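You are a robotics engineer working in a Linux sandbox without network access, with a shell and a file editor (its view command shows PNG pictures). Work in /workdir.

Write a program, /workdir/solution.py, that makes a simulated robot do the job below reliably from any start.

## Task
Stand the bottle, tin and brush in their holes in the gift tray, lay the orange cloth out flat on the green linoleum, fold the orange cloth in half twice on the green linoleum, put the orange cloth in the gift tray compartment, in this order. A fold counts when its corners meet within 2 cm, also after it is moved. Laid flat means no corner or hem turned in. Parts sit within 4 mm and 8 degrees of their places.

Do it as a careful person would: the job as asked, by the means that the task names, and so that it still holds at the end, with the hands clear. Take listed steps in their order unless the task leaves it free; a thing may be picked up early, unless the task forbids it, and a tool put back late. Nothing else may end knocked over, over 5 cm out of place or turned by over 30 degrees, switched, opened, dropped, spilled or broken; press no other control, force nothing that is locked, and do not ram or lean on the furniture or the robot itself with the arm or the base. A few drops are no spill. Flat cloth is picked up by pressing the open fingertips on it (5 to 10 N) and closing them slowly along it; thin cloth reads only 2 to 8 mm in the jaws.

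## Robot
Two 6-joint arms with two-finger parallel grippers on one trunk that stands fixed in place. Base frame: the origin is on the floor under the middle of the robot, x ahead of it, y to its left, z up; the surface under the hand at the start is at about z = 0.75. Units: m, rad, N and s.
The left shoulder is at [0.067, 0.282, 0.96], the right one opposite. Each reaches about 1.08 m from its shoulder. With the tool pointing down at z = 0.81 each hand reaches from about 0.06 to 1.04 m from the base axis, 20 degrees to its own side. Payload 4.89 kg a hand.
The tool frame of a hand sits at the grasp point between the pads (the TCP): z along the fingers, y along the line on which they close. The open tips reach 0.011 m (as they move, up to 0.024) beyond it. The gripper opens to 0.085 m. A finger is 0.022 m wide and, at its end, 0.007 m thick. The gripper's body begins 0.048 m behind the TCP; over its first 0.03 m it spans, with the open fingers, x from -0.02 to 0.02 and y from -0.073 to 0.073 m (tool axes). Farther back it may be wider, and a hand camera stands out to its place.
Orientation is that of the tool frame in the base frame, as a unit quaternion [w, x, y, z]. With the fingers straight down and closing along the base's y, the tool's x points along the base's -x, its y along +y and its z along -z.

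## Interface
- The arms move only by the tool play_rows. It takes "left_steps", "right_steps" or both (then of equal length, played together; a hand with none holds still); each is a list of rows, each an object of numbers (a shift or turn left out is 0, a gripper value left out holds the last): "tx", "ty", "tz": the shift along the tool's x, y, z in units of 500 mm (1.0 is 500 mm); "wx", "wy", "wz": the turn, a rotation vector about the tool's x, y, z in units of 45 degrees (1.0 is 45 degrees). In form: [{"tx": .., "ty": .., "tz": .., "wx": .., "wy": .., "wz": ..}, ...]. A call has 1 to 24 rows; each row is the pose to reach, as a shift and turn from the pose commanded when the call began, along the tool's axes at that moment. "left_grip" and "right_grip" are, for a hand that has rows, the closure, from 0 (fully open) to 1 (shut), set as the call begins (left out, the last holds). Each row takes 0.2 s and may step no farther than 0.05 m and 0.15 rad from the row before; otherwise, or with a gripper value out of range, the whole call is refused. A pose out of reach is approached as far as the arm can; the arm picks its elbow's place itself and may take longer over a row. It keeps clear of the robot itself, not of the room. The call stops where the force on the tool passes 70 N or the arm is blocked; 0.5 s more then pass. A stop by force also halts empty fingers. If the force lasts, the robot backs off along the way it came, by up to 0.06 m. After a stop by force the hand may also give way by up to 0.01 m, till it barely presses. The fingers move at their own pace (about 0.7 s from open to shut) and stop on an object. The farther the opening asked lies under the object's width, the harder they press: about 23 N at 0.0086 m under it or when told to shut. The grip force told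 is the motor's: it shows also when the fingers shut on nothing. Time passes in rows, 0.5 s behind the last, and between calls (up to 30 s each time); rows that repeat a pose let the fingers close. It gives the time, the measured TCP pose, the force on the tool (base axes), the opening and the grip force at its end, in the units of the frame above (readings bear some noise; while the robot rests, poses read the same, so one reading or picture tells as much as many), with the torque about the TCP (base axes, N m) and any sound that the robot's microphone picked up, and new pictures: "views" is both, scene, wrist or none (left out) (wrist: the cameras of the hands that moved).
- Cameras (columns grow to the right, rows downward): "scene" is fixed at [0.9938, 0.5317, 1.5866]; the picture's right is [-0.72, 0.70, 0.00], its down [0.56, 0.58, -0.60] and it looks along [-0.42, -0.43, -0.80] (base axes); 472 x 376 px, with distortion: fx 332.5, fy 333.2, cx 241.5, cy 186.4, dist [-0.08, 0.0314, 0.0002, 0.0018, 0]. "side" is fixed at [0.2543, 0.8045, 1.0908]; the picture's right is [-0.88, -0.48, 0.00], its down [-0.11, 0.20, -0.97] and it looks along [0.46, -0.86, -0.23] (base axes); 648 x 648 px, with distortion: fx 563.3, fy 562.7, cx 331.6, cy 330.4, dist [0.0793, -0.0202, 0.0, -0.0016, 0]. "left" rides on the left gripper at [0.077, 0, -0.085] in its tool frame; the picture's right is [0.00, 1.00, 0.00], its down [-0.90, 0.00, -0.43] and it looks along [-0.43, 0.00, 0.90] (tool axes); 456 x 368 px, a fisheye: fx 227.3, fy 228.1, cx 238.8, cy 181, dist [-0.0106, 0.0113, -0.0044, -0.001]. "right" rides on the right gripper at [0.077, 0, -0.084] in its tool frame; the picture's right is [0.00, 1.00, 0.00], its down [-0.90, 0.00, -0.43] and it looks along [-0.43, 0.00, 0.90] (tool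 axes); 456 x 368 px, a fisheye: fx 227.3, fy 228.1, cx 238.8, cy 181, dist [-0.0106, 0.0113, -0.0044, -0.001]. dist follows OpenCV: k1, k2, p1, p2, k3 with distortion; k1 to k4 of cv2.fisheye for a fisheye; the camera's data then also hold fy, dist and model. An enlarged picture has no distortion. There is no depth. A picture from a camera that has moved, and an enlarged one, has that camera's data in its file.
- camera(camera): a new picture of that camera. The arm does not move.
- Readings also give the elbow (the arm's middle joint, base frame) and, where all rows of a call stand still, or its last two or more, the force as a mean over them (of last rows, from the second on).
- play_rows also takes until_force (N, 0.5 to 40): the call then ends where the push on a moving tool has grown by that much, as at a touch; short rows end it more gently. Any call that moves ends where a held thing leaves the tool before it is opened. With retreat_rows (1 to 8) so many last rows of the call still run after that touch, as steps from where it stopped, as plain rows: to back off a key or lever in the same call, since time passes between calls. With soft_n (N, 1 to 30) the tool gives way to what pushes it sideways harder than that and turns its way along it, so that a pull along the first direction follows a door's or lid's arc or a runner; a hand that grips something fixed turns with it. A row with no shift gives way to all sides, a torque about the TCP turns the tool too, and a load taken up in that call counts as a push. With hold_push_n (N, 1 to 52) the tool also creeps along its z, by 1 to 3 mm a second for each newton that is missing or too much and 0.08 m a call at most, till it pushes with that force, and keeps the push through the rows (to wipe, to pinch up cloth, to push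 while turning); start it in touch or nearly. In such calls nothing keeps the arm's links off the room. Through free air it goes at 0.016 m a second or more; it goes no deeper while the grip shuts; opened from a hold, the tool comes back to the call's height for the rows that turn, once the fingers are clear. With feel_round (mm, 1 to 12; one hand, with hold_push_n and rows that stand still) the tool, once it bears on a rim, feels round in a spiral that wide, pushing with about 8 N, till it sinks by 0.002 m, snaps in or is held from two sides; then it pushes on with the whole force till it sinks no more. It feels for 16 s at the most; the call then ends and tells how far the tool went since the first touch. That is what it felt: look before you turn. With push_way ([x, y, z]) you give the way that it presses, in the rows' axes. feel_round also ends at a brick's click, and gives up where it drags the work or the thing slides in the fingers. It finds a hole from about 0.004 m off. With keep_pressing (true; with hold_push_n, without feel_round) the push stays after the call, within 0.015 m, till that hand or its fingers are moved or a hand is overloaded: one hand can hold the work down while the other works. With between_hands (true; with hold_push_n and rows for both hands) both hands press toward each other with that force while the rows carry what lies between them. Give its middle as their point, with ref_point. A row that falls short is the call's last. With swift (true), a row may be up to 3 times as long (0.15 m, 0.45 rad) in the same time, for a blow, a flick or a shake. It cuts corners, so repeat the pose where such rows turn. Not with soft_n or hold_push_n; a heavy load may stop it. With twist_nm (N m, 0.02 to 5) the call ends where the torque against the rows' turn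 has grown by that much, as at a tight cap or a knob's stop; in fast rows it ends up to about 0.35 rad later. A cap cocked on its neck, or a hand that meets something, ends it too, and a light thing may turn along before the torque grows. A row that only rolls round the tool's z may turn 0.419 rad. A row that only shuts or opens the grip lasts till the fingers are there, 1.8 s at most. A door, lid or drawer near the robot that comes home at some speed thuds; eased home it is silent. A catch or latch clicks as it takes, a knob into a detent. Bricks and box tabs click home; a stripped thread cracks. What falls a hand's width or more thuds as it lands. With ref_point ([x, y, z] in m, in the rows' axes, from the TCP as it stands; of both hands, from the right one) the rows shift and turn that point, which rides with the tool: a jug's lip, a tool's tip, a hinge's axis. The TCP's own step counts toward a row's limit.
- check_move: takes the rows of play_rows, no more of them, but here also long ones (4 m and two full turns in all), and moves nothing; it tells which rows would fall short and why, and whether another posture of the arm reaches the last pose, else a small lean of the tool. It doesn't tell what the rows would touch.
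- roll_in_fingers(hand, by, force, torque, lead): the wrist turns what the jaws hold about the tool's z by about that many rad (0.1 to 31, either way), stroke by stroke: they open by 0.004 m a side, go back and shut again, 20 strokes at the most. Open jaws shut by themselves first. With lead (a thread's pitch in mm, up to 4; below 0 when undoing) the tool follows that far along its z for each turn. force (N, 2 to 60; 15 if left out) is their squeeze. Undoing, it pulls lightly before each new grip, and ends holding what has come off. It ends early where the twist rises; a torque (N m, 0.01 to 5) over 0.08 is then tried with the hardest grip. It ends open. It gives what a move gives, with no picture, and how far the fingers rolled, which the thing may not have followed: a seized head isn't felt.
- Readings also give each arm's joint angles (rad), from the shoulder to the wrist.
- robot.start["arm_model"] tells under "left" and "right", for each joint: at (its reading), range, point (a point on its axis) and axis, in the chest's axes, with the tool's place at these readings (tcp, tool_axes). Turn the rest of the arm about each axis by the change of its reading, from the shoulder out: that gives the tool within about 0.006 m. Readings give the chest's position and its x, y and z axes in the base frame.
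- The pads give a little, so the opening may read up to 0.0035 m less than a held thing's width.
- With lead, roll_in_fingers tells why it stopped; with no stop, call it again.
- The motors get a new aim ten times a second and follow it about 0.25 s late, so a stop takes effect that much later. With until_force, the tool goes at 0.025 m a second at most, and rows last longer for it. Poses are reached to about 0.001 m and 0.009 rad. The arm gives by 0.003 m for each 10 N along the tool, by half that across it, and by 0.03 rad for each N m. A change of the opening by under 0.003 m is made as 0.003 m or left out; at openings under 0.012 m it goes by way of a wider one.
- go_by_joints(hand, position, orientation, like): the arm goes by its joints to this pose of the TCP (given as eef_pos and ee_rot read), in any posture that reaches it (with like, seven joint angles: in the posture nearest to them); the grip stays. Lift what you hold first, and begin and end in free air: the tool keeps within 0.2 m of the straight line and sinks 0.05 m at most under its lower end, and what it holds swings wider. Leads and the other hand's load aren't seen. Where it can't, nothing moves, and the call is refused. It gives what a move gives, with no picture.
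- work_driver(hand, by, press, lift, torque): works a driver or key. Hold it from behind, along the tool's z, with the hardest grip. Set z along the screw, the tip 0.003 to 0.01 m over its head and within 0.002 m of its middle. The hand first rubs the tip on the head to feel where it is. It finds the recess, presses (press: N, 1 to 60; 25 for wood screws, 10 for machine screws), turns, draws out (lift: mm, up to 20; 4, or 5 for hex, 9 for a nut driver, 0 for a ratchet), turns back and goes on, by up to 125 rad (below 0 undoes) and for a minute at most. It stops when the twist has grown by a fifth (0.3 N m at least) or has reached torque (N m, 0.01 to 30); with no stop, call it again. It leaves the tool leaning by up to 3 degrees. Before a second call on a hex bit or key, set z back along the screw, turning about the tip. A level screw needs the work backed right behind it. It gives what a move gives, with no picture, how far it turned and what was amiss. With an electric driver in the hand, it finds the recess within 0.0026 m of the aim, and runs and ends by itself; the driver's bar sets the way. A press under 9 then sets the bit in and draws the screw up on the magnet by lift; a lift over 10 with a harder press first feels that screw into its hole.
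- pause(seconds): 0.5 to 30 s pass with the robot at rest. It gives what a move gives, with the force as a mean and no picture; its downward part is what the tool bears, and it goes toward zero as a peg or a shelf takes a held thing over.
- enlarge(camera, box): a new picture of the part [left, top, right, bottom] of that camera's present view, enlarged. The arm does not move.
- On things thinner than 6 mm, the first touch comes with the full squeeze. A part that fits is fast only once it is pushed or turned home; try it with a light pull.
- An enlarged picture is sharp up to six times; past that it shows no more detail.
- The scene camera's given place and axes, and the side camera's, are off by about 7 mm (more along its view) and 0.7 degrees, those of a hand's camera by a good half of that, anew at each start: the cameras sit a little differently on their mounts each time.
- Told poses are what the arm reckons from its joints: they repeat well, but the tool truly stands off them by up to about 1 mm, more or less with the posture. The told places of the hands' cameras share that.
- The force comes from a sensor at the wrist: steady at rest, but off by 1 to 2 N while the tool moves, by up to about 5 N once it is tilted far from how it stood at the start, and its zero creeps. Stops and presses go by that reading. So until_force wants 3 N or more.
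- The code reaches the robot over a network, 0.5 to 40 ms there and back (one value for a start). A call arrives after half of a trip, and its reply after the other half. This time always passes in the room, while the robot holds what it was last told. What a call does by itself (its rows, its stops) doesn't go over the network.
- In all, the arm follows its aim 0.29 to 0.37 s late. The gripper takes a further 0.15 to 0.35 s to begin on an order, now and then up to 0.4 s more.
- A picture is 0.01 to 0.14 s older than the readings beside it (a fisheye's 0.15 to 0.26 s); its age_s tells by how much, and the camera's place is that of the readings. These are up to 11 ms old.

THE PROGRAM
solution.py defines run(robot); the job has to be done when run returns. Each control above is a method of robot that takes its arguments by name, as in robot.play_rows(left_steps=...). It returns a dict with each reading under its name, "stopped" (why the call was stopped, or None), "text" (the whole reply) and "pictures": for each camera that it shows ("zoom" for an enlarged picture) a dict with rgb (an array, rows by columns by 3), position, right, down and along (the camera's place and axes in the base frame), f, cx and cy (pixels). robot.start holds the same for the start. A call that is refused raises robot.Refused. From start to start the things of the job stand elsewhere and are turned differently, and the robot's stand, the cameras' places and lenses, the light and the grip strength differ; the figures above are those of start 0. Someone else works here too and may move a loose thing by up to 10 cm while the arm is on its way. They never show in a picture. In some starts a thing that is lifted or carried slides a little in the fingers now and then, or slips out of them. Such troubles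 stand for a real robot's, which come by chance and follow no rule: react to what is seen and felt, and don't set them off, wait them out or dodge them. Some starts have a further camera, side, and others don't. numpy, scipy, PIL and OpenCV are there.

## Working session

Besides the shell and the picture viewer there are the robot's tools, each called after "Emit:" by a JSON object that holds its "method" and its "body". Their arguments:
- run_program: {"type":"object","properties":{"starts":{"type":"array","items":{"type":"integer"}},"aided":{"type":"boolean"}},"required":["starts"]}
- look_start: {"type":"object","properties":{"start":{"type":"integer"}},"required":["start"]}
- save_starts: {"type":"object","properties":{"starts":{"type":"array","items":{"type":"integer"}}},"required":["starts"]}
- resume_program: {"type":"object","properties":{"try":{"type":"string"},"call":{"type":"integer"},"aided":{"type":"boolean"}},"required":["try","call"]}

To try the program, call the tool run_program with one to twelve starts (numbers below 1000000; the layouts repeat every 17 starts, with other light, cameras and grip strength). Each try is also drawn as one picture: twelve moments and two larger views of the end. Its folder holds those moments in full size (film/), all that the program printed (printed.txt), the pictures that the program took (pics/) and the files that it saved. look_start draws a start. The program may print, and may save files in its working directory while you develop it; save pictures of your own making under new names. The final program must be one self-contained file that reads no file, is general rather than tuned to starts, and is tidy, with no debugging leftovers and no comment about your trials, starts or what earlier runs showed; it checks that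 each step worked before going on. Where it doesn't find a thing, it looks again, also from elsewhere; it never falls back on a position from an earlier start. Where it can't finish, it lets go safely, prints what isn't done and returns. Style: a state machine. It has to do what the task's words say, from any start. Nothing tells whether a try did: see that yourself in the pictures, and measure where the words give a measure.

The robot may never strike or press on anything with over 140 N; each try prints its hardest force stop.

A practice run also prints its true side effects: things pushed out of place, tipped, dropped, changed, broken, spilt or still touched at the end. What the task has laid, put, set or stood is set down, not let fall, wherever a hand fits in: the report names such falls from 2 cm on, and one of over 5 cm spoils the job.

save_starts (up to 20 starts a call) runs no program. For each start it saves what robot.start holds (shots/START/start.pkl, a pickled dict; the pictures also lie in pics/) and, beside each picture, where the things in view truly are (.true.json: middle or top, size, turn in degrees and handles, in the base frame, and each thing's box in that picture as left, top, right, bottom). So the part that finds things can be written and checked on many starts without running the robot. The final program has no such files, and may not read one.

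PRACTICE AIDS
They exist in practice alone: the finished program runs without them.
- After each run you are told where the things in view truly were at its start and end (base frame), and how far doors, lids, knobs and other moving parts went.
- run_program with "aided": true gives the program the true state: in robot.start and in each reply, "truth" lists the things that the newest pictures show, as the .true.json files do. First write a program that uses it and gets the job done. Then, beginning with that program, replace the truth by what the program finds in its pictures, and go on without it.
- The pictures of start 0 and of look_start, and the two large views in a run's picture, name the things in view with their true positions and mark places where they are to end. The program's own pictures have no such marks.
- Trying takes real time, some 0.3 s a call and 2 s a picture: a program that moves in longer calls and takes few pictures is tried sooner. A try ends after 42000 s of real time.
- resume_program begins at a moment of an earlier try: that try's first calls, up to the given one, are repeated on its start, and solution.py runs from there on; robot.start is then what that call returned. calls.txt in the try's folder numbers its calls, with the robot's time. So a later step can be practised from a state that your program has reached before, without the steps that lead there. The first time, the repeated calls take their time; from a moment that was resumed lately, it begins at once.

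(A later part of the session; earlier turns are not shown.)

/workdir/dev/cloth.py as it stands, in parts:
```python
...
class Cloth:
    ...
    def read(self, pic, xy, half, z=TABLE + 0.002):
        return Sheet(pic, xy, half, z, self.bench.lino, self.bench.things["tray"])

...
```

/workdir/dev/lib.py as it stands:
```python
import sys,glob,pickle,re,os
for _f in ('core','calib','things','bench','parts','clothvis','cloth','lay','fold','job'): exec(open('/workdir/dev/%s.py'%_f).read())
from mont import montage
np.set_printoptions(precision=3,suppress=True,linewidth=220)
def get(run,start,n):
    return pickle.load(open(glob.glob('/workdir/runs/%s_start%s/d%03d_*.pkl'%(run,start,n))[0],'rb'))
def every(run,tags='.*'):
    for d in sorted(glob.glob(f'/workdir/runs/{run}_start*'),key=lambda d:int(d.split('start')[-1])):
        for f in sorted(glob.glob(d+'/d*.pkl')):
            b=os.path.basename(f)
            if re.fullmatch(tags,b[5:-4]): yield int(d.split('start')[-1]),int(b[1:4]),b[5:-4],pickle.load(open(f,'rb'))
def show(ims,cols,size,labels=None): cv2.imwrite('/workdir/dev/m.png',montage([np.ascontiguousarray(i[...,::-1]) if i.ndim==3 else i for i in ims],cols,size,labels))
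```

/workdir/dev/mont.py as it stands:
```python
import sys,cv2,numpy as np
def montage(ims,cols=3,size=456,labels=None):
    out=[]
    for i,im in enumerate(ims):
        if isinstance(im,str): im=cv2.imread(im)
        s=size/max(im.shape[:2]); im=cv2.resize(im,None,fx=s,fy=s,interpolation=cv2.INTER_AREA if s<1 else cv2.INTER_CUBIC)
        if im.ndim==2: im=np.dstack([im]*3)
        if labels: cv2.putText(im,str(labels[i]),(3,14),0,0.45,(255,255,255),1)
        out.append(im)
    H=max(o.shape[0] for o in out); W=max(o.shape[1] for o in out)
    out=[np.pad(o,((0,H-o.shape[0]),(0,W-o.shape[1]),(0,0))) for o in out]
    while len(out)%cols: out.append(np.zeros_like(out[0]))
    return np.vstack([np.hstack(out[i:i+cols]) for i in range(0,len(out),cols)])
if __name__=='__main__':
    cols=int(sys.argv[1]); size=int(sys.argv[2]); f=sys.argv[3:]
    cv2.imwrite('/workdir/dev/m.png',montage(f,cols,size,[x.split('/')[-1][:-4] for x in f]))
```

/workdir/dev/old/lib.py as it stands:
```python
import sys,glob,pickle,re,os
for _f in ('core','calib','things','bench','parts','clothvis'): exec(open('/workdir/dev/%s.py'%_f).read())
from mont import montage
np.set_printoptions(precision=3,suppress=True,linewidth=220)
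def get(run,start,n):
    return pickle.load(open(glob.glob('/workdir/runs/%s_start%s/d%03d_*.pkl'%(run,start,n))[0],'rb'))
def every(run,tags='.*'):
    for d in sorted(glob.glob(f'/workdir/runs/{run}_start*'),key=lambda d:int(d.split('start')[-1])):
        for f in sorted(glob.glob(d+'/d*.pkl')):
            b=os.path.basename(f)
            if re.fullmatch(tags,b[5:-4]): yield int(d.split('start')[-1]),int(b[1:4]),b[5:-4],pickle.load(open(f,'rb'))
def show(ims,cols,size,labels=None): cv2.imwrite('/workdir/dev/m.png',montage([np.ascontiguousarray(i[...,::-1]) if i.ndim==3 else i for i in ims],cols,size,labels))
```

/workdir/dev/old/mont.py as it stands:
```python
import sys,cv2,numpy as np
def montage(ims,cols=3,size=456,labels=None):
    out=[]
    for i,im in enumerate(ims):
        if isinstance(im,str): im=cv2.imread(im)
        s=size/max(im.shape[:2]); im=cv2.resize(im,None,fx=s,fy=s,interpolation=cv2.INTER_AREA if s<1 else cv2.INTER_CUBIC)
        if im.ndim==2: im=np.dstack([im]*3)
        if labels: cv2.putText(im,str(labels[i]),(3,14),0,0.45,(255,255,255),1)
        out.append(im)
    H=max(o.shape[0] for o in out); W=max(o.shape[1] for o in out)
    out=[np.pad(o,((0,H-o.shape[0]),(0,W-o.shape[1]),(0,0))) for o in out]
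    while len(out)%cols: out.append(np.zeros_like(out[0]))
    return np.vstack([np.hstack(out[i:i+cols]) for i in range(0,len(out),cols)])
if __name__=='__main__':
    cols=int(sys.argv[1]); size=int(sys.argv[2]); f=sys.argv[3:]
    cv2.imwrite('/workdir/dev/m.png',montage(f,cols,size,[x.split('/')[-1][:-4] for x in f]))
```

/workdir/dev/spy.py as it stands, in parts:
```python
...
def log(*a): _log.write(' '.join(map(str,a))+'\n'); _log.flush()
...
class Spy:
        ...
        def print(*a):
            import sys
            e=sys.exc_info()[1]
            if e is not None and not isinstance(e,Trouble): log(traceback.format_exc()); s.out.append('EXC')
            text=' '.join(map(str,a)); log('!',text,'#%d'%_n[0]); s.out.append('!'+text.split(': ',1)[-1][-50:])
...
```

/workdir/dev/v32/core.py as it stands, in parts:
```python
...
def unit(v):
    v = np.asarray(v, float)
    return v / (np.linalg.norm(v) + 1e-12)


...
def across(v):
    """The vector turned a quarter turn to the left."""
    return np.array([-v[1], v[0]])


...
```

View /workdir/dev/m.png

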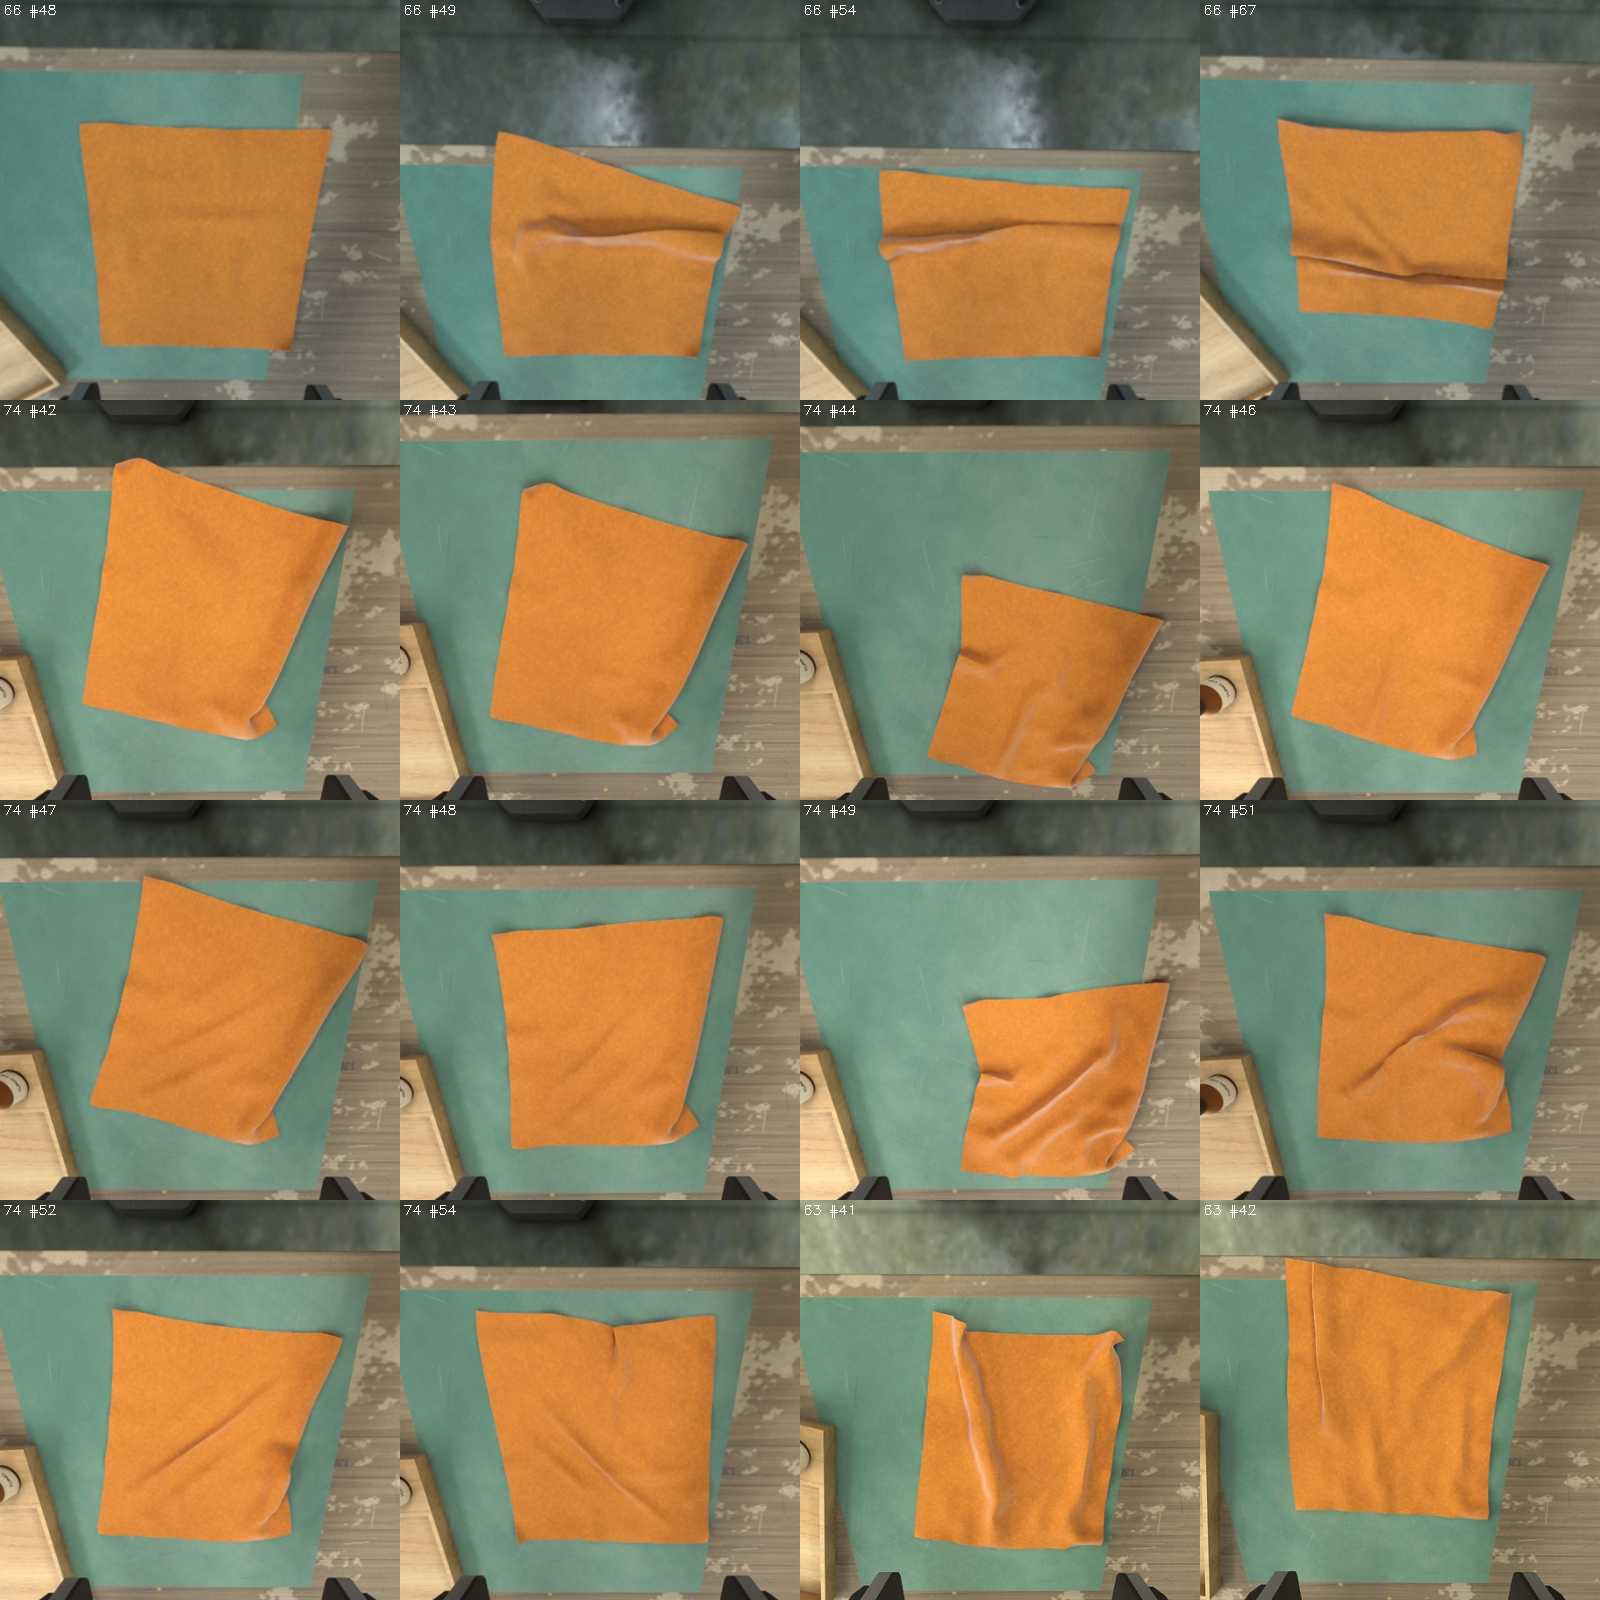

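```bash
cd /workdir/dev; export PYTHONPATH=$PYTHONPATH:/workdir/dev:/workdir; cat > t51.py <<'E'
import sys
from lib import *
mm=lambda v:'('+','.join('%3d'%round(x*1000) for x in v)+')'
for run in sys.argv[1:]:
  for d in sorted(glob.glob(f'/workdir/runs/{run}_start*')):
    st=d.split('start')[-1]; L=open(d+'/log.txt').read().split('\n'); out=[]
    C=lambda n:np.array([t for t in get(run,st,n)['truth'] if t['name']=='orange cloth'][0]['own_corners'])
    last=None; D=[]
    for l in L:
        if l.startswith('V'):
            n=int(l.split()[1][1:])
            if D:
                a,b=C(last),C(n); o=np.argsort(a[:,0]); near,far=o[:len(o)//2],o[len(o)//2:]
                if np.ptp(a[:,1])>.2:
                    near=near[np.argsort(-a[near,1])]; far=far[np.argsort(-a[far,1])]
                    out.append('F1 L'+mm(b[near[0]]-b[far[0]])+' R'+mm(b[near[1]]-b[far[1]])+' drag'+mm((b-a)[far,0])+' D'+''.join(D))
                    bottom=far
                else:
                    far=sorted(far,key=lambda i:i not in bottom); near=sorted(near,key=lambda i:i in bottom)
                    out.append('F2 '+' '.join(mm((b[i]-b[far[0]])[:2]) for i in (far[1],*near))+' side%+d'%np.sign(b[:,1].mean()-np.mean([t for t in get(run,st,n)['truth'] if t['name']=='orange cloth'][0]['centre'][1]))+' D'+''.join(D)); order=[*far,*near]
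                D=[]
            last=n
        if l.startswith('D'): D.append(l.split()[3])
    if out and out[-1][:2]=='F2':
        b=C(last); t=[t for t in get(run,st,last)['truth'] if t['name']=='orange cloth'][0]; u=unit(b[:,:2].mean(0)-t['centre'][:2]); R=np.array([u,across(u)])
        out.append('end(out,left) '+' '.join(mm(R@(b[i]-b[order[0]])[:2]) for i in order[1:]))
    print(run,st,' | '.join(out))
E
python3 t51.py 028 034 | cut -c1-260
```

```text
028 63 F1 L( -1, -2,  2) R( -3, -1,  8) drag( -1,  1) D(0,2)(1,0) | F2 (  0, -3) ( -7,  5) ( -4,  4) side+1 D(-2,1)(-2,3) | end(out,left) ( -7, -3) ( -8,  6) ( -8,  6)
028 64 
028 65 F1 L( -7,  2,  3) R( -5, -3, -1) drag(  0,  1) D(-1,1)(-4,1) | F2 ( -1, -6) ( -3, -7) ( -6,  0) side+1 D(-4,-3)(-3,-2) | end(out,left) (  1, -8) ( -5,-11) ( -4, -2)
028 66 F1 L( -2, -3,  6) R( -5,  1,  3) drag( -4, -3) D(-2,2)(0,0) | F2 ( -1, -4) ( -4, -6) ( -2, -7) side+1 D(-3,0)(1,1) | end(out,left) ( -4, -3) (-10, -4) (-13, -5)
028 67 F1 L( -1,  1,  7) R( -8,  2, 16) drag(  0,  3) D(0,0)(0,1) | F2 ( -3, -5) (  2, -3) (  1, -2) side+1 D(-16,5)(-8,4) | end(out,left) (  0,  6) (  3,  1) (  1,  7)
028 68 F1 L(  3, -3,  0) R( -6,  1,  6) drag(  1,  2) D(-1,-1)(3,-4) | F2 ( -2, -4) (  1, -8) (  3,-11) side+1 D(-2,-1)(-1,-3) | end(out,left) ( -2,  0) ( -6, -6) ( -8, -7)
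028 69 F1 L( -1, -1,  2) R( -9,  2,  2) drag( -3, -1) D(-5,3)(1,-1) | F2 ( -2, -9) ( -4, -5) ( -6, -4) side+1 D(-2,0)(-1,0) | end(out,left) ( -6, -4) ( -7,  0) ( -9,  3)
028 70 F1 L( -8,  2,  8) R( -3, -8, -2) drag(  2,  0) D(-1,-1)(-1,1) | F2 (  7, -3) (  2,  0) (  4,  3) side+1 D(-10,3)(-8,4) | end(out,left) (  2, -5) ( -2, -2) ( -3,  0)
028 71 F1 L( -6, -3,  9) R( -5,  0,  3) drag( -4, -1) D(-1,0)(-1,-1) | F2 (  0, -4) ( -2,-13) ( -4, -6) side+1 D(-7,1)(-4,1) | end(out,left) ( -4, -2) (-13, -9) (-11, -2)
028 72 F1 L( -1, -2, 14) R( -3,  1,  2) drag(  0,  2) D(0,-1)(0,0) | F2 ( -1, -4) ( -4, -2) ( -3, -4) side+1 D(-2,-1)(-3,0) | end(out,left) (  0, -3) ( -3, -2) ( -5, -3)
028 73 F1 L(  1, -4,  4) R( -6,  4,  2) drag( -5,  0) D(-5,3)(1,1) | F2 ( -3, -5) ( -4,  0) (  0, -4) side+1 D(-2,1)(0,0) | end(out,left) ( -3, -2) ( -3,  1) ( -5,  2)
028 74 F1 L( -3,  0,  6) R( -4, -4,  1) drag(  0,  0) D(0,0)(-2,0) | F2 (  2, -3) ( -2, -3) ( -2, -4) side+1 D(-5,2)(-4,2) | end(out,left) ( -1, -4) ( -5, -2) ( -8,  0)
034 63 F1 L(  1, -2,  3) R(-10, -4,  5) drag(  0,  5) D(1,1)(4,1) | F2 (  3, -9) ( -2, -1) ( -2, -2) side+1 D(-3,-3)(-6,0) | end(out,left) ( -3, -5) ( -6,  2) ( -8,  4)
034 64 F1 L(-10,  0,  2) R(  3,  1,  2) drag( -8, -1) D(-13,6)(1,1) | F2 ( -2,  3) (  2,-10) (  1, -1) side+1 D(-2,-1)(-1,1) | end(out,left) (  2,  1) ( -7,-10) ( -4, -1)
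034 66 
034 67 F1 L(  0, -1,  2) R(  1,  0,  2) drag( -8,  0) D(-10,7)(-2,5) | F2 ( -1,  0) (  0,  1) (  1, -1) side+1 D(-5,-2)(-10,-2) | end(out,left) ( -2,  0) ( -3,  0) ( -5,  2)
034 70 F1 L( -5, -2,  3) R( -4,  0,  2) drag(-12, -2) D(-11,7)(-2,3) | F2 (  0, -3) (  2, -7) (  2, -2) side+1 D(-3,0)(-3,0) | end(out,left) ( -3, -4) (-10, -9) ( -9, -4)
034 71 F1 L( -8,  1, -2) R( -1, -6,  0) drag(  3,  0) D(-1,0)(2,0) | F2 (  3, -2) (  3,-13) ( -4,  0) side+1 D(-9,0)(-5,1) | end(out,left) ( -1, -1) ( -9,-12) ( -8,  7)
034 72 F1 L( -1, -1,  5) R( -9,  0,  2) drag( -5,  1) D(-5,1)(-1,-2) | F2 ( -1, -8) ( -2, -2) ( -3, -2) side+1 D(-2,0)(-4,0) | end(out,left) ( -7, -5) ( -8,  2) (-10,  4)
034 74 F1 L( -5, -2, -2) R( -6, -1,  0) drag( -6, -1) D(-8,5)(-1,3) | F2 (  1, -5) (  0, -9) (  2, -6) side+1 D(-4,0)(-7,1) | end(out,left) (  0, -7) ( -5, -9) ( -4, -7)
```

```bash
cd /workdir/dev; wc -l core.py calib.py things.py bench.py parts.py clothvis.py cloth.py lay.py fold.py job.py; cat mk.sh; cat cloth.py
```

```text
   315 core.py
    60 calib.py
   277 things.py
   186 bench.py
   315 parts.py
   159 clothvis.py
   203 cloth.py
   194 lay.py
   186 fold.py
   190 job.py
  2085 total
#!/bin/bash
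cd /workdir/dev; cat core.py calib.py things.py bench.py parts.py clothvis.py cloth.py lay.py fold.py job.py "$@" > ../solution.py; python3 -m py_compile ../solution.py; python3 -m pyflakes ../solution.py 2>/dev/null | head


# ---------------------------------------------------------------- handling the cloth

CLOTH_PLACE = (-0.033, 0.038)
TIPS = tip_reach(0)


def by_tips(tips, rot):
    """The tool's pose with its shut finger tips at this point."""
    return tips - rot[:, 2] * TIPS, rot


class NoRoom(Trouble):
    def __init__(self, xy):
        super().__init__("there is no room to pinch the cloth")
        self.xy = xy


class Cloth:
    """Finds the cloth, slides it, takes hold of it and lets it go."""

    def __init__(self, bench):
        self.bench, self.arms, self.eyes = bench, bench.arms, bench.eyes
        self.seen_at = None
        self.holding = []

    @property
    def place(self):
        return self.bench.on_lino(*CLOTH_PLACE)

    def idle(self, *busy):
        return {h: self.bench.parked(h) for h in HANDS if h not in busy and h not in self.holding}

    def read(self, pic, xy, half, z=TABLE + 0.002):
        return Sheet(pic, xy, half, z, self.bench.lino, self.bench.things["tray"])

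    def view(self, hand, xy, half, z=TABLE + 0.002):
        """Looks down on a patch with one hand, with the other out of the way."""
        pos, home = at(xy, TABLE + 1.55 * half), self.arms.homeward(hand, xy)
        while self.arms.spare_reach(hand, pos, tool()) < 0.012:
            pos[:2] += 0.01 * home
        while self.bench.room(hand, pos, tool(), FULL_OPENING, self.bench.things) < 0.015 and pos[2] < 1.15:
            pos[2] += 0.02
        self.bench.travel(FULL_OPENING, **{hand: (pos, tool())}, **self.idle(hand))
        sheet = self.read(self.eyes.close(hand, xy, half, z), xy, half, z)
        self.seen_at = sheet.middle
        return sheet

    def look(self):
        """Finds the cloth, wherever it lies, and gives a view of the whole of it."""
        places = [self.bench.on_lino(x, y) for x, y in ((0, 0.28), (0, 0), (0.05, -0.25), (0.15, 0.2))]
        for xy in [self.seen_at] * (self.seen_at is not None) + places:
            for half in (0.19, 0.19, 0.24):
                try:
                    sheet = self.view("left" if xy[1] > self.bench.lino[1] - 0.12 else "right", xy, half)
                except NotSeen:
                    break
                if not sheet.hidden.any() or half > 0.2:
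                    return sheet
                xy = sheet.middle
        raise Trouble("the cloth is not to be seen")

    def press(self, hands, force):
        """Lets hands that hover just over the cloth sink until they bear on it."""
        free = {h: self.arms.force(h)[2] for h in hands}
        for _ in range(4):
            self.arms.grip(hands, None, 3, hold_push_n=force)
            if all(self.arms.force(h)[2] - free[h] > 0.55 * force for h in hands):
                break

    def glide(self, start, end, turn=0.0, opening=0.06, level=TABLE, via=None):
        """Presses on the cloth at start and slides it as a whole, turning it; a wide turn is made at the end."""
        arms, z = self.arms, level + tip_reach(opening)
        hand = max(HANDS, key=lambda h: min(arms.spare_reach(h, at(xy, z + 0.05), tool()) for xy in (start, end)))
        self.bench.travel(opening, **{hand: (at(start, z + 0.075), tool(-turn / 2))}, **self.idle(hand))
        self.bench.move({hand: (at(start, z + 0.025), None)}, {hand: (at(start, z + 0.007), None), "step": 0.009})
        self.press([hand], 6)
        legs = [(end, -turn / 2)] * bool(abs(turn) > 2) + [(via, turn / 2)] * (via is not None) + [(end, turn / 2)]
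        arms.go(*[{hand: (at(xy, arms.pos(hand)[2]), tool(yaw))} for xy, yaw in legs], step=0.014, rest=1, hold_push_n=6)
        self.seen_at = self.seen_at + arms.pos(hand)[:2] - start
        self.bench.lift_off([hand], 0.07)

    def wheel(self, start, end, turn):
        """Slides and turns the open cloth with a hand on either side of its middle; under one hand it would buckle."""
        def stop(middle, z, yaw, **step):
            return dict({h: by_tips(at(middle + SIDE[h] * 0.11 * across(way(yaw)), z), tool(yaw)) for h in HANDS}, **step)

        def spare(yaws):
            return min(0.02, *(self.arms.spare_reach(h, *pose) for xy, yaw in ((start, yaws[0]), (end, yaws[0]), (end, yaws[-1]))
                               for h, pose in stop(xy, TABLE + 0.07, yaw).items()))

        yaws = max((np.linspace(-turn / 2, turn / 2, 15) - bias for bias in (0, 0.2, 0.4, 0.6)), key=spare)
        self.bench.travel(0.025, **stop(start, TABLE + 0.07, yaws[0]))
        self.bench.move(stop(start, TABLE + 0.025, yaws[0]), stop(start, TABLE + 0.006, yaws[0], step=0.009))
        self.press(HANDS, 5)
        z = np.mean([self.arms.tips(h)[2] for h in HANDS])
        self.arms.go(*[stop(end, z, yaw) for yaw in yaws], step=0.014, rest=1, hold_push_n=5)
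        self.seen_at = end
        self.bench.lift_off(HANDS, 0.06)

    def shove(self, sheet, shift):
        """Slides the cloth by this much, pressing as near to its middle as there is room; off the tray it is lifted."""
        depth = ndimage.distance_transform_edt(sheet.mask)[::10, ::10]

        def room(xy):
            balls = placed(gripper_balls(0.03), *by_tips(at(xy, TABLE), tool()))
            return min(clearance(balls, self.bench.things), xy[0] - self.bench.edge - 0.02, 0.01)

        start = max(sheet.plan.xy[::10, ::10][depth > min(15, 0.7 * depth.max())], key=lambda xy: room(xy) - 0.03 * norm(xy - sheet.middle))
        if room(start) < 0 and self.on_tray(sheet):
            return self._fetch(sheet.middle)
        self.glide(start, start + shift, opening=0.03)

    def on_tray(self, sheet):
        return outside(self.bench.things["tray"].local(sheet.middle), TRAY_HALF) < 0

    def _fetch(self, near):
        """Pinches the cloth up out of the compartment, well away from its walls, and lays it on the linoleum."""
        arms, tray = self.arms, self.bench.things["tray"]
        xy = tray.world(COMPARTMENT[0] + np.clip(tray.local(near) - COMPARTMENT[0], -0.04, 0.04))
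        self.bench.travel(0.07, right=(at(xy, TRAY_TOP + 0.07), tool()), **self.idle("right"))
        arms.go(dict(right=(at(xy, TRAY_FLOOR + 0.02), None)), step=0.01, until_force=6)
        for opening in (0.07, 0.05, 0.035, 0.02, 0):
            arms.grip(["right"], opening, 2, hold_push_n=7)
        self.holding = ["right"]
        self.bench.lift_off(["right"], 0.27)
        self.check_hold()
        self.let_go()

    def _stance(self, hand, xy, inward, opening, liked):
        """The pose with both finger tips on the table round xy, closing along inward."""
        options = []
        for yaw in wrap(heading(inward) + np.array([-0.5, 0.5]) * np.pi):
            for pitch in (0, 0.1, -0.1, 0.2, -0.2, 0.35, -0.35):
                rot = tool(yaw, pitch)
                pos = at(xy, TABLE + 0.001 + 0.011 * abs(pitch)) - rot[:, 2] * tip_reach(opening)
                room = min(self.bench.room(hand, pos, rot, opening, self.bench.things),
                           2 * self.arms.spare_reach(hand, pos + UP * 0.04, rot), 0.008)
                options.append((room - 0.01 * abs(pitch) - 0.0002 * abs(yaw - liked) - (abs(yaw) > 2.3), len(options), pos, rot))
        if max(options)[0] < -0.002:
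            raise NoRoom(xy)
        return max(options)[2:]

    def nip(self, holds, depth, margin, liked=0.0):
        """At each hand's hold one finger presses the cloth down at this depth, while the other, from a margin
        outside, sweeps the edge up against it."""
        arms, hands, opening = self.arms, list(holds), depth + margin
        poses = {h: self._stance(h, hold.xy + hold.inward * (depth - opening / 2), hold.inward, opening, liked)
                 for h, hold in holds.items()}
        raised = lambda by, **step: dict({h: (pos + UP * by, rot) for h, (pos, rot) in poses.items()}, **step)
        self.bench.travel(opening, **raised(0.07), **self.idle(*hands))
        self.bench.move(raised(0.02), raised(0.004, step=0.008))
        arms.grip(hands, None, 2, hold_push_n=7)
        for rest in np.linspace(opening, 0, int(opening / 0.02) + 2)[1:]:
            stop = {h: (arms.pos(h) + at(holds[h].inward, 0) * (opening - rest) / 2, None) for h in hands}
            arms.go(stop, rest=1, opening=rest, hold_push_n=7)
            opening = rest
        self.holding = self.holding + hands
        self.bench.lift_off(hands, 0.008)

    def empty_hands(self):
        return [h for h in self.holding if self.arms.opening(h) < 0.0006]

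    def check_hold(self):
        if self.empty_hands():
            raise Trouble("the cloth is not in the fingers")

    def carry(self, *stops, step=0.035, **options):
        """Takes the finger tips through the stops."""
        self.bench.move(*[{h: by_tips(*leg) for h, leg in stop.items()} for stop in stops], step=step, **options)
        self.check_hold()

    def release(self, ways_out, rise=0.004):
        """Opens the fingers a little and draws them out sideways, so that what they held falls that way."""
        hands = list(ways_out)
        self.arms.grip(hands, 0.015)
        self.holding = []
        self.arms.go({h: (self.arms.pos(h) + at(out, rise), None) for h, out in ways_out.items()}, step=0.013)
        self.bench.lift_off(hands, 0.08)

    def let_go(self):
        """Lays down on the linoleum whatever of the cloth a hand still holds."""
        arms, held = self.arms, [h for h in self.holding if h not in self.empty_hands()]
        for hand in self.empty_hands():
            arms.go({hand: (at(arms.pos(hand), max(arms.pos(hand)[2], TABLE + 0.14)), None)}, opening=0.03)
        self.holding = held
        if not held:
            return
        tips = np.mean([arms.tips(h) for h in held], 0)
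        if tips[2] > TABLE + 0.04 or tips[0] < self.bench.lino[0] - LINO:
            self.bench.travel(**self.idle())
            trail = -AHEAD if len(held) > 1 else unit((-0.3, SIDE[held[0]]))
            length = min(tips[2] - TABLE, 0.3)
            path = [at(self.place - trail * 0.2 * length, max(tips[2], TABLE + 0.07)), at(self.place + trail * 0.45 * length, TABLE + 0.025)]
            rots = {h: leaned(tool(np.clip(yaw_of(arms.rot(h)), -1.5, 1.5)), (0, -SIDE[h]), 0.4) for h in held}
            spots = {h: at(arms.tips(h) - tips, 0) for h in held}
            arms.go({h: (arms.pos(h) + UP * (path[0][2] - tips[2]), None) for h in held},
                    *[{h: by_tips(point + spots[h], rots[h]) for h in held} for point in path], step=0.035)
            self.seen_at = self.place
        self.holding = []
        arms.grip(held, 0.04)
        self.bench.lift_off(held, 0.1)
```

```bash
cd /workdir/dev; cat lay.py
```

```text
# ---------------------------------------------------------------- laying the cloth out

DIAGONALS = ((3, 1), (2, 0))


class Spreader:
    """Opens the cloth by hanging it from two places on its edge. Each pinch leaves a crease, so a cloth that lies
    mostly open is mended by sliding and stroking."""

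    def __init__(self, cloth):
        self.cloth, self.bench, self.arms = cloth, cloth.bench, cloth.arms
        self.spent, self.areas = [], []
        self.tried = Counter()
        self.relaid = self.quarters_due = 0
        self.cramped = None

    def _flat(self, sheet):
        return sheet.is_flat(0.005 * all(self.tried[ends] for ends in DIAGONALS) + 0.005 * (self.relaid > 1))

    def lies_flat(self, sheet):
        return self._flat(sheet) and outside(sheet.quad, (LINO, LINO), self.bench.lino).max() < -0.002

    def improve(self, sheet):
        """Makes one move that brings the cloth nearer to lying flat on the linoleum."""
        cloth, off, cramped, self.cramped = self.cloth, self.cloth.place - sheet.middle, self.cramped, None
        if sheet.is_open():
            self.areas = []
        if self._flat(sheet):
            cloth.glide(sheet.middle, cloth.place, -sheet.skew)
        elif norm(off - (0, 0.02)) > 0.09:
            cloth.shove(sheet, off - (0, 0.03))
            self.spent = []
        elif cramped is not None:
            cloth.shove(sheet, 0.045 * unit(cloth.place - cramped))
        elif sheet.is_spread() and self._mend(sheet):
            return
        elif not sheet.is_open():
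            self._open(sheet)
        else:
            self.relaid += 1
            self._lay_by_hem(*[sheet.quad[k] + unit(sheet.quad[3 - k] - sheet.quad[k]) * 1.4 * max(0, sheet.cuts[k] - 0.008)
                               for k in (2, 1)])

    def _mend(self, sheet):
        """Applies the remedy that suits the faults best; False if all have been tried since the cloth was laid down."""
        quad, cuts, tried = sheet.quad, sheet.cuts, self.tried
        fault = lambda i, j: max(DIAGONAL - norm(quad[i] - quad[j]) - 0.016, cuts[i] - 0.008, cuts[j] - 0.008)
        due = [ends for ends in DIAGONALS if tried[ends] < (2 + tried["corner"] if fault(*ends) > 0 else 1)]
        worst = int(np.argmax(cuts))
        if not tried["comb"] and max(CLOTH - sheet.sides[[0, 2]].min(), cuts[[0, 3]].max()) > 0.022:
            tried["comb"] += 1
            self._comb(quad)
        elif due and (norm(self.cloth.place - quad.mean(0)) > 0.04 or abs(sheet.skew) > 0.35) and tried["glide"] < 3:
            tried["glide"] += 1
            self.cloth.glide(quad.mean(0), self.cloth.place, -sheet.skew)
        elif due:
            ends = max(due, key=lambda ends: fault(*ends) - tried[ends])
            tried[ends] += 1
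            self._stretch(quad[list(ends)])
        elif cuts[worst] > 0.008 and sheet.area > 0.75 * CLOTH ** 2 and tried["corner"] < 2:
            tried["corner"] += 1
            if worst in (1, 2):
                self.turn(sheet, 1 if worst == 2 else -1)
                quad = self.cloth.look().quad
            self._comb(quad)
        else:
            return False
        return True

    def _open(self, sheet):
        """Takes a crumpled cloth by the two likeliest ends of a hem."""
        self.areas.append(sheet.area)
        fresh = lambda hold: all(norm(hold.xy - xy) > 0.035 for xy in self.spent)
        hems = [hem for hem in sheet.hems() if any(map(fresh, hem))]
        pair = hems[0] if hems else self._rough_pair(sheet)
        stalled = len(self.areas) > 3 and max(self.areas[-3:]) < max(self.areas[:-3]) + 0.03 * CLOTH ** 2
        if stalled or not pair:
            self.areas = []
            return self._draw_out(min(sheet.holds(), key=lambda hold: hold.flaw + 3 * (not fresh(hold))))
        if hems:
            self._lay_by_hem(pair[0].xy, pair[1].xy, pair)
        else:
            self._lay_roughly(*pair)

    def _rough_pair(self, sheet):
        """Two holds across the far side of a heap, with room for both hands."""
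        holds, pairs = sheet.holds(), []
        doubt = lambda hold: 0.5 * hold.flaw - 20 * hold.xy[0] + 1.5 * sum(norm(hold.xy - xy) < 0.03 for xy in self.spent)
        for left in holds:
            for right in holds:
                span = left.xy - right.xy
                skew = abs(wrap(heading(span) - np.pi / 2))
                if 0.15 < norm(span) < CLOTH + 0.015 and skew < 0.9:
                    pairs.append((doubt(left) + doubt(right) + 3 * skew, len(pairs), left, right))
        return min(pairs)[2:] if pairs else None

    def _nip(self, holds, depth, margin, liked=0.0):
        """Nips the cloth, deeper where that came to nothing before."""
        misses = max(sum(norm(hold.xy - xy) < 0.03 for xy in self.spent) for hold in holds.values())
        try:
            self.cloth.nip(holds, depth + 0.006 * min(misses, 2), margin, liked)
        except NoRoom as trouble:
            self.cramped = trouble.xy
            raise
        self.spent += [holds[h].xy for h in self.cloth.empty_hands() if h in holds]
        self.cloth.check_hold()

    def _draw_out(self, hold):
        """Hangs the cloth from one place and lays it down at full length."""
        hand = max(HANDS, key=lambda h: self.arms.spare_reach(h, at(hold.xy, TABLE + 0.05), tool()) + 0.05 * SIDE[h])
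        self._nip({hand: hold}, 0.036, 0.014)
        tips, top = self.arms.tips(hand), at(self.cloth.place - (0.02, 0.05 * SIDE[hand]), TABLE + 0.38)
        self.cloth.carry({hand: (tips + (top - tips) * (0.2, 0.2, 0.5), self.arms.rot(hand))},
                         {hand: (top, leaned(tool(), (0.6, -SIDE[hand]), 0.6))}, step=0.045, rest=2)
        self.cloth.let_go()
        self.spent = [self.arms.tips(hand)[:2]]

    def _lay_roughly(self, left, right):
        """Takes two holds one after the other, the first hand leaning out of the second one's way."""
        self._nip(dict(left=left), 0.036, 0.014)
        self.cloth.carry(dict(left=(self.arms.tips("left") + UP * 0.006, leaned(self.arms.rot("left"), right.xy - left.xy, 0.7))))
        self._nip(dict(right=right), 0.036, 0.016)
        self._drape({h: leaned(tool(), (0, -SIDE[h]), 0.5) for h in HANDS}, 0.12, self.cloth.place[1] + 0.025)

    def _lay_by_hem(self, left, right, corners=None):
        """Takes the hem between two corners by its ends, square to it."""
        holds = {}
        for hand, xy, other, corner in zip(HANDS, (left, right), (right, left), corners or (None, None)):
            along = max(corner.hems, key=lambda u: u @ (other - xy)) if corner else unit(other - xy)
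            inward = across(along) * np.sign(across(along) @ (corner.inward if corner else self.cloth.seen_at - xy))
            holds[hand] = Hold(xy + along * 0.013, inward, 0)
        self._nip(holds, 0.03, 0.009, -np.pi / 2)
        turn = wrap(np.pi / 2 - heading(left - right))
        rots = {h: tool(np.pi / 2 * np.sign(yaw_of(self.arms.rot(h)) + turn)) for h in HANDS}
        self._drape(rots, 0.05, self.cloth.place[1])

    def _drape(self, rots, slack, y):
        """Hangs the cloth from both hands, draws its top taut and lays it down toward the robot."""
        arms, cloth, length = self.arms, self.cloth, CLOTH - 0.025
        rots = {h: leaned(rot, AHEAD, 0.75) for h, rot in rots.items()}
        abreast = lambda x, z, span: {h: (np.array([x, y + SIDE[h] * span / 2, z]), rots[h]) for h in HANDS}
        far, near, top = cloth.place[0] + CLOTH / 2 + 0.035, cloth.place[0] - CLOTH / 2 + 0.025, TABLE + length + 0.025
        span = norm((arms.tips("left") - arms.tips("right"))[:2]) - 0.01
        while min(arms.spare_reach(h, *by_tips(*leg)) for width in (span, CLOTH) for h, leg in abreast(far, top, width).items()) < 0.006:
            far -= 0.005
        hang = abreast(far, top, span)
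        cloth.carry({h: (arms.tips(h) + (hang[h][0] - arms.tips(h)) * (0.1, 0.1, 0.3), arms.rot(h)) for h in HANDS}, hang, rest=2)
        arms.go(dict(left=(arms.pos("left") + (0, slack, 0), None)), step=0.0035, until_force=3)
        cloth.check_hold()
        span, far = norm(arms.tips("left") - arms.tips("right")) - 0.005, far - 0.01
        cloth.carry(*[abreast(far + (near - far) * t - 0.025 * np.sin(np.pi * t), TABLE + length + (0.015 - length) * t, span)
                      for t in np.linspace(0, 1, 14)], step=0.045)
        self.spent = [arms.tips(h)[:2] + (-0.02, 0.015 * SIDE[h]) for h in HANDS]
        cloth.release(dict.fromkeys(HANDS, -0.037 * AHEAD))
        cloth.seen_at, self.tried, self.quarters_due = cloth.place, Counter(), 2

    def turn(self, sheet, quarters):
        """Turns the cloth by quarter turns, a little to the left of its place, where its corners have room."""
        start = sheet.quad.mean(0)
        for _ in range(abs(quarters)):
            self.cloth.wheel(start, self.cloth.place + (0.03, 0.05), (quarters * np.pi / 2 - sheet.skew) / abs(quarters))
            start = self.cloth.seen_at
            self.quarters_due = int((self.quarters_due - np.sign(quarters) + 1) % 4 - 1)

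    def _comb(self, quad):
        """Slides the near side out over the table's edge, where what is turned in falls open, and draws it back."""
        middle, inward = quad.mean(0), across(unit(quad[2] - quad[1]))
        near, far = min((quad[[0, 3]] - middle) @ inward), (middle - quad[1]) @ inward
        brink = np.array([self.bench.edge + max(0.025, near - 0.075), self.cloth.place[1]])
        self.cloth.glide(middle, self.cloth.place + AHEAD * (CLOTH / 2 - far), -heading(-inward), via=brink)
        self.cloth.seen_at = self.cloth.place

    def _stretch(self, ends):
        """Strokes two opposite corners outward, one with each hand, and draws the cloth out between them."""
        pull, inward = np.clip((DIAGONAL - norm(ends[0] - ends[1])) / 2 + 0.003, 0.006, 0.045), unit(ends[1] - ends[0])
        corners, rots = dict(zip(HANDS, ends)), {}
        for hand, xy in corners.items():
            spare = lambda rot: self.arms.spare_reach(hand, *by_tips(at(xy - SIDE[hand] * inward * (pull - 0.012), TABLE + 0.06), rot))
            rots[hand] = max((tool(wrap(heading(inward) - np.pi / 2, np.pi), pitch) for pitch in (0, 0.1, 0.2, 0.3, 0.4)),
                             key=lambda rot: min(0.008, spare(rot)))

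        def tips(depth, z, **step):
            return dict({h: by_tips(at(xy + SIDE[h] * inward * depth, z + 0.011 * abs(rots[h][2, 0])), rots[h])
                         for h, xy in corners.items()}, **step)

        self.bench.travel(0.008, **tips(0.059, TABLE + 0.06))
        self.bench.move(tips(0.059, TABLE + 0.02), tips(0.059, TABLE + 0.004, step=0.008),
                        tips(0.019, TABLE + 0.004, step=0.011), rest=1)
        self.cloth.press(HANDS, 5)
        self.arms.go({h: (self.arms.pos(h) - at(SIDE[h] * inward * pull, 0), None) for h in HANDS}, step=0.004, rest=1, hold_push_n=5)
        self.arms.go(tips(0.012 - pull, TABLE + 0.013), rest=2, opening=0.025)
        self.bench.lift_off(HANDS, 0.05)
```

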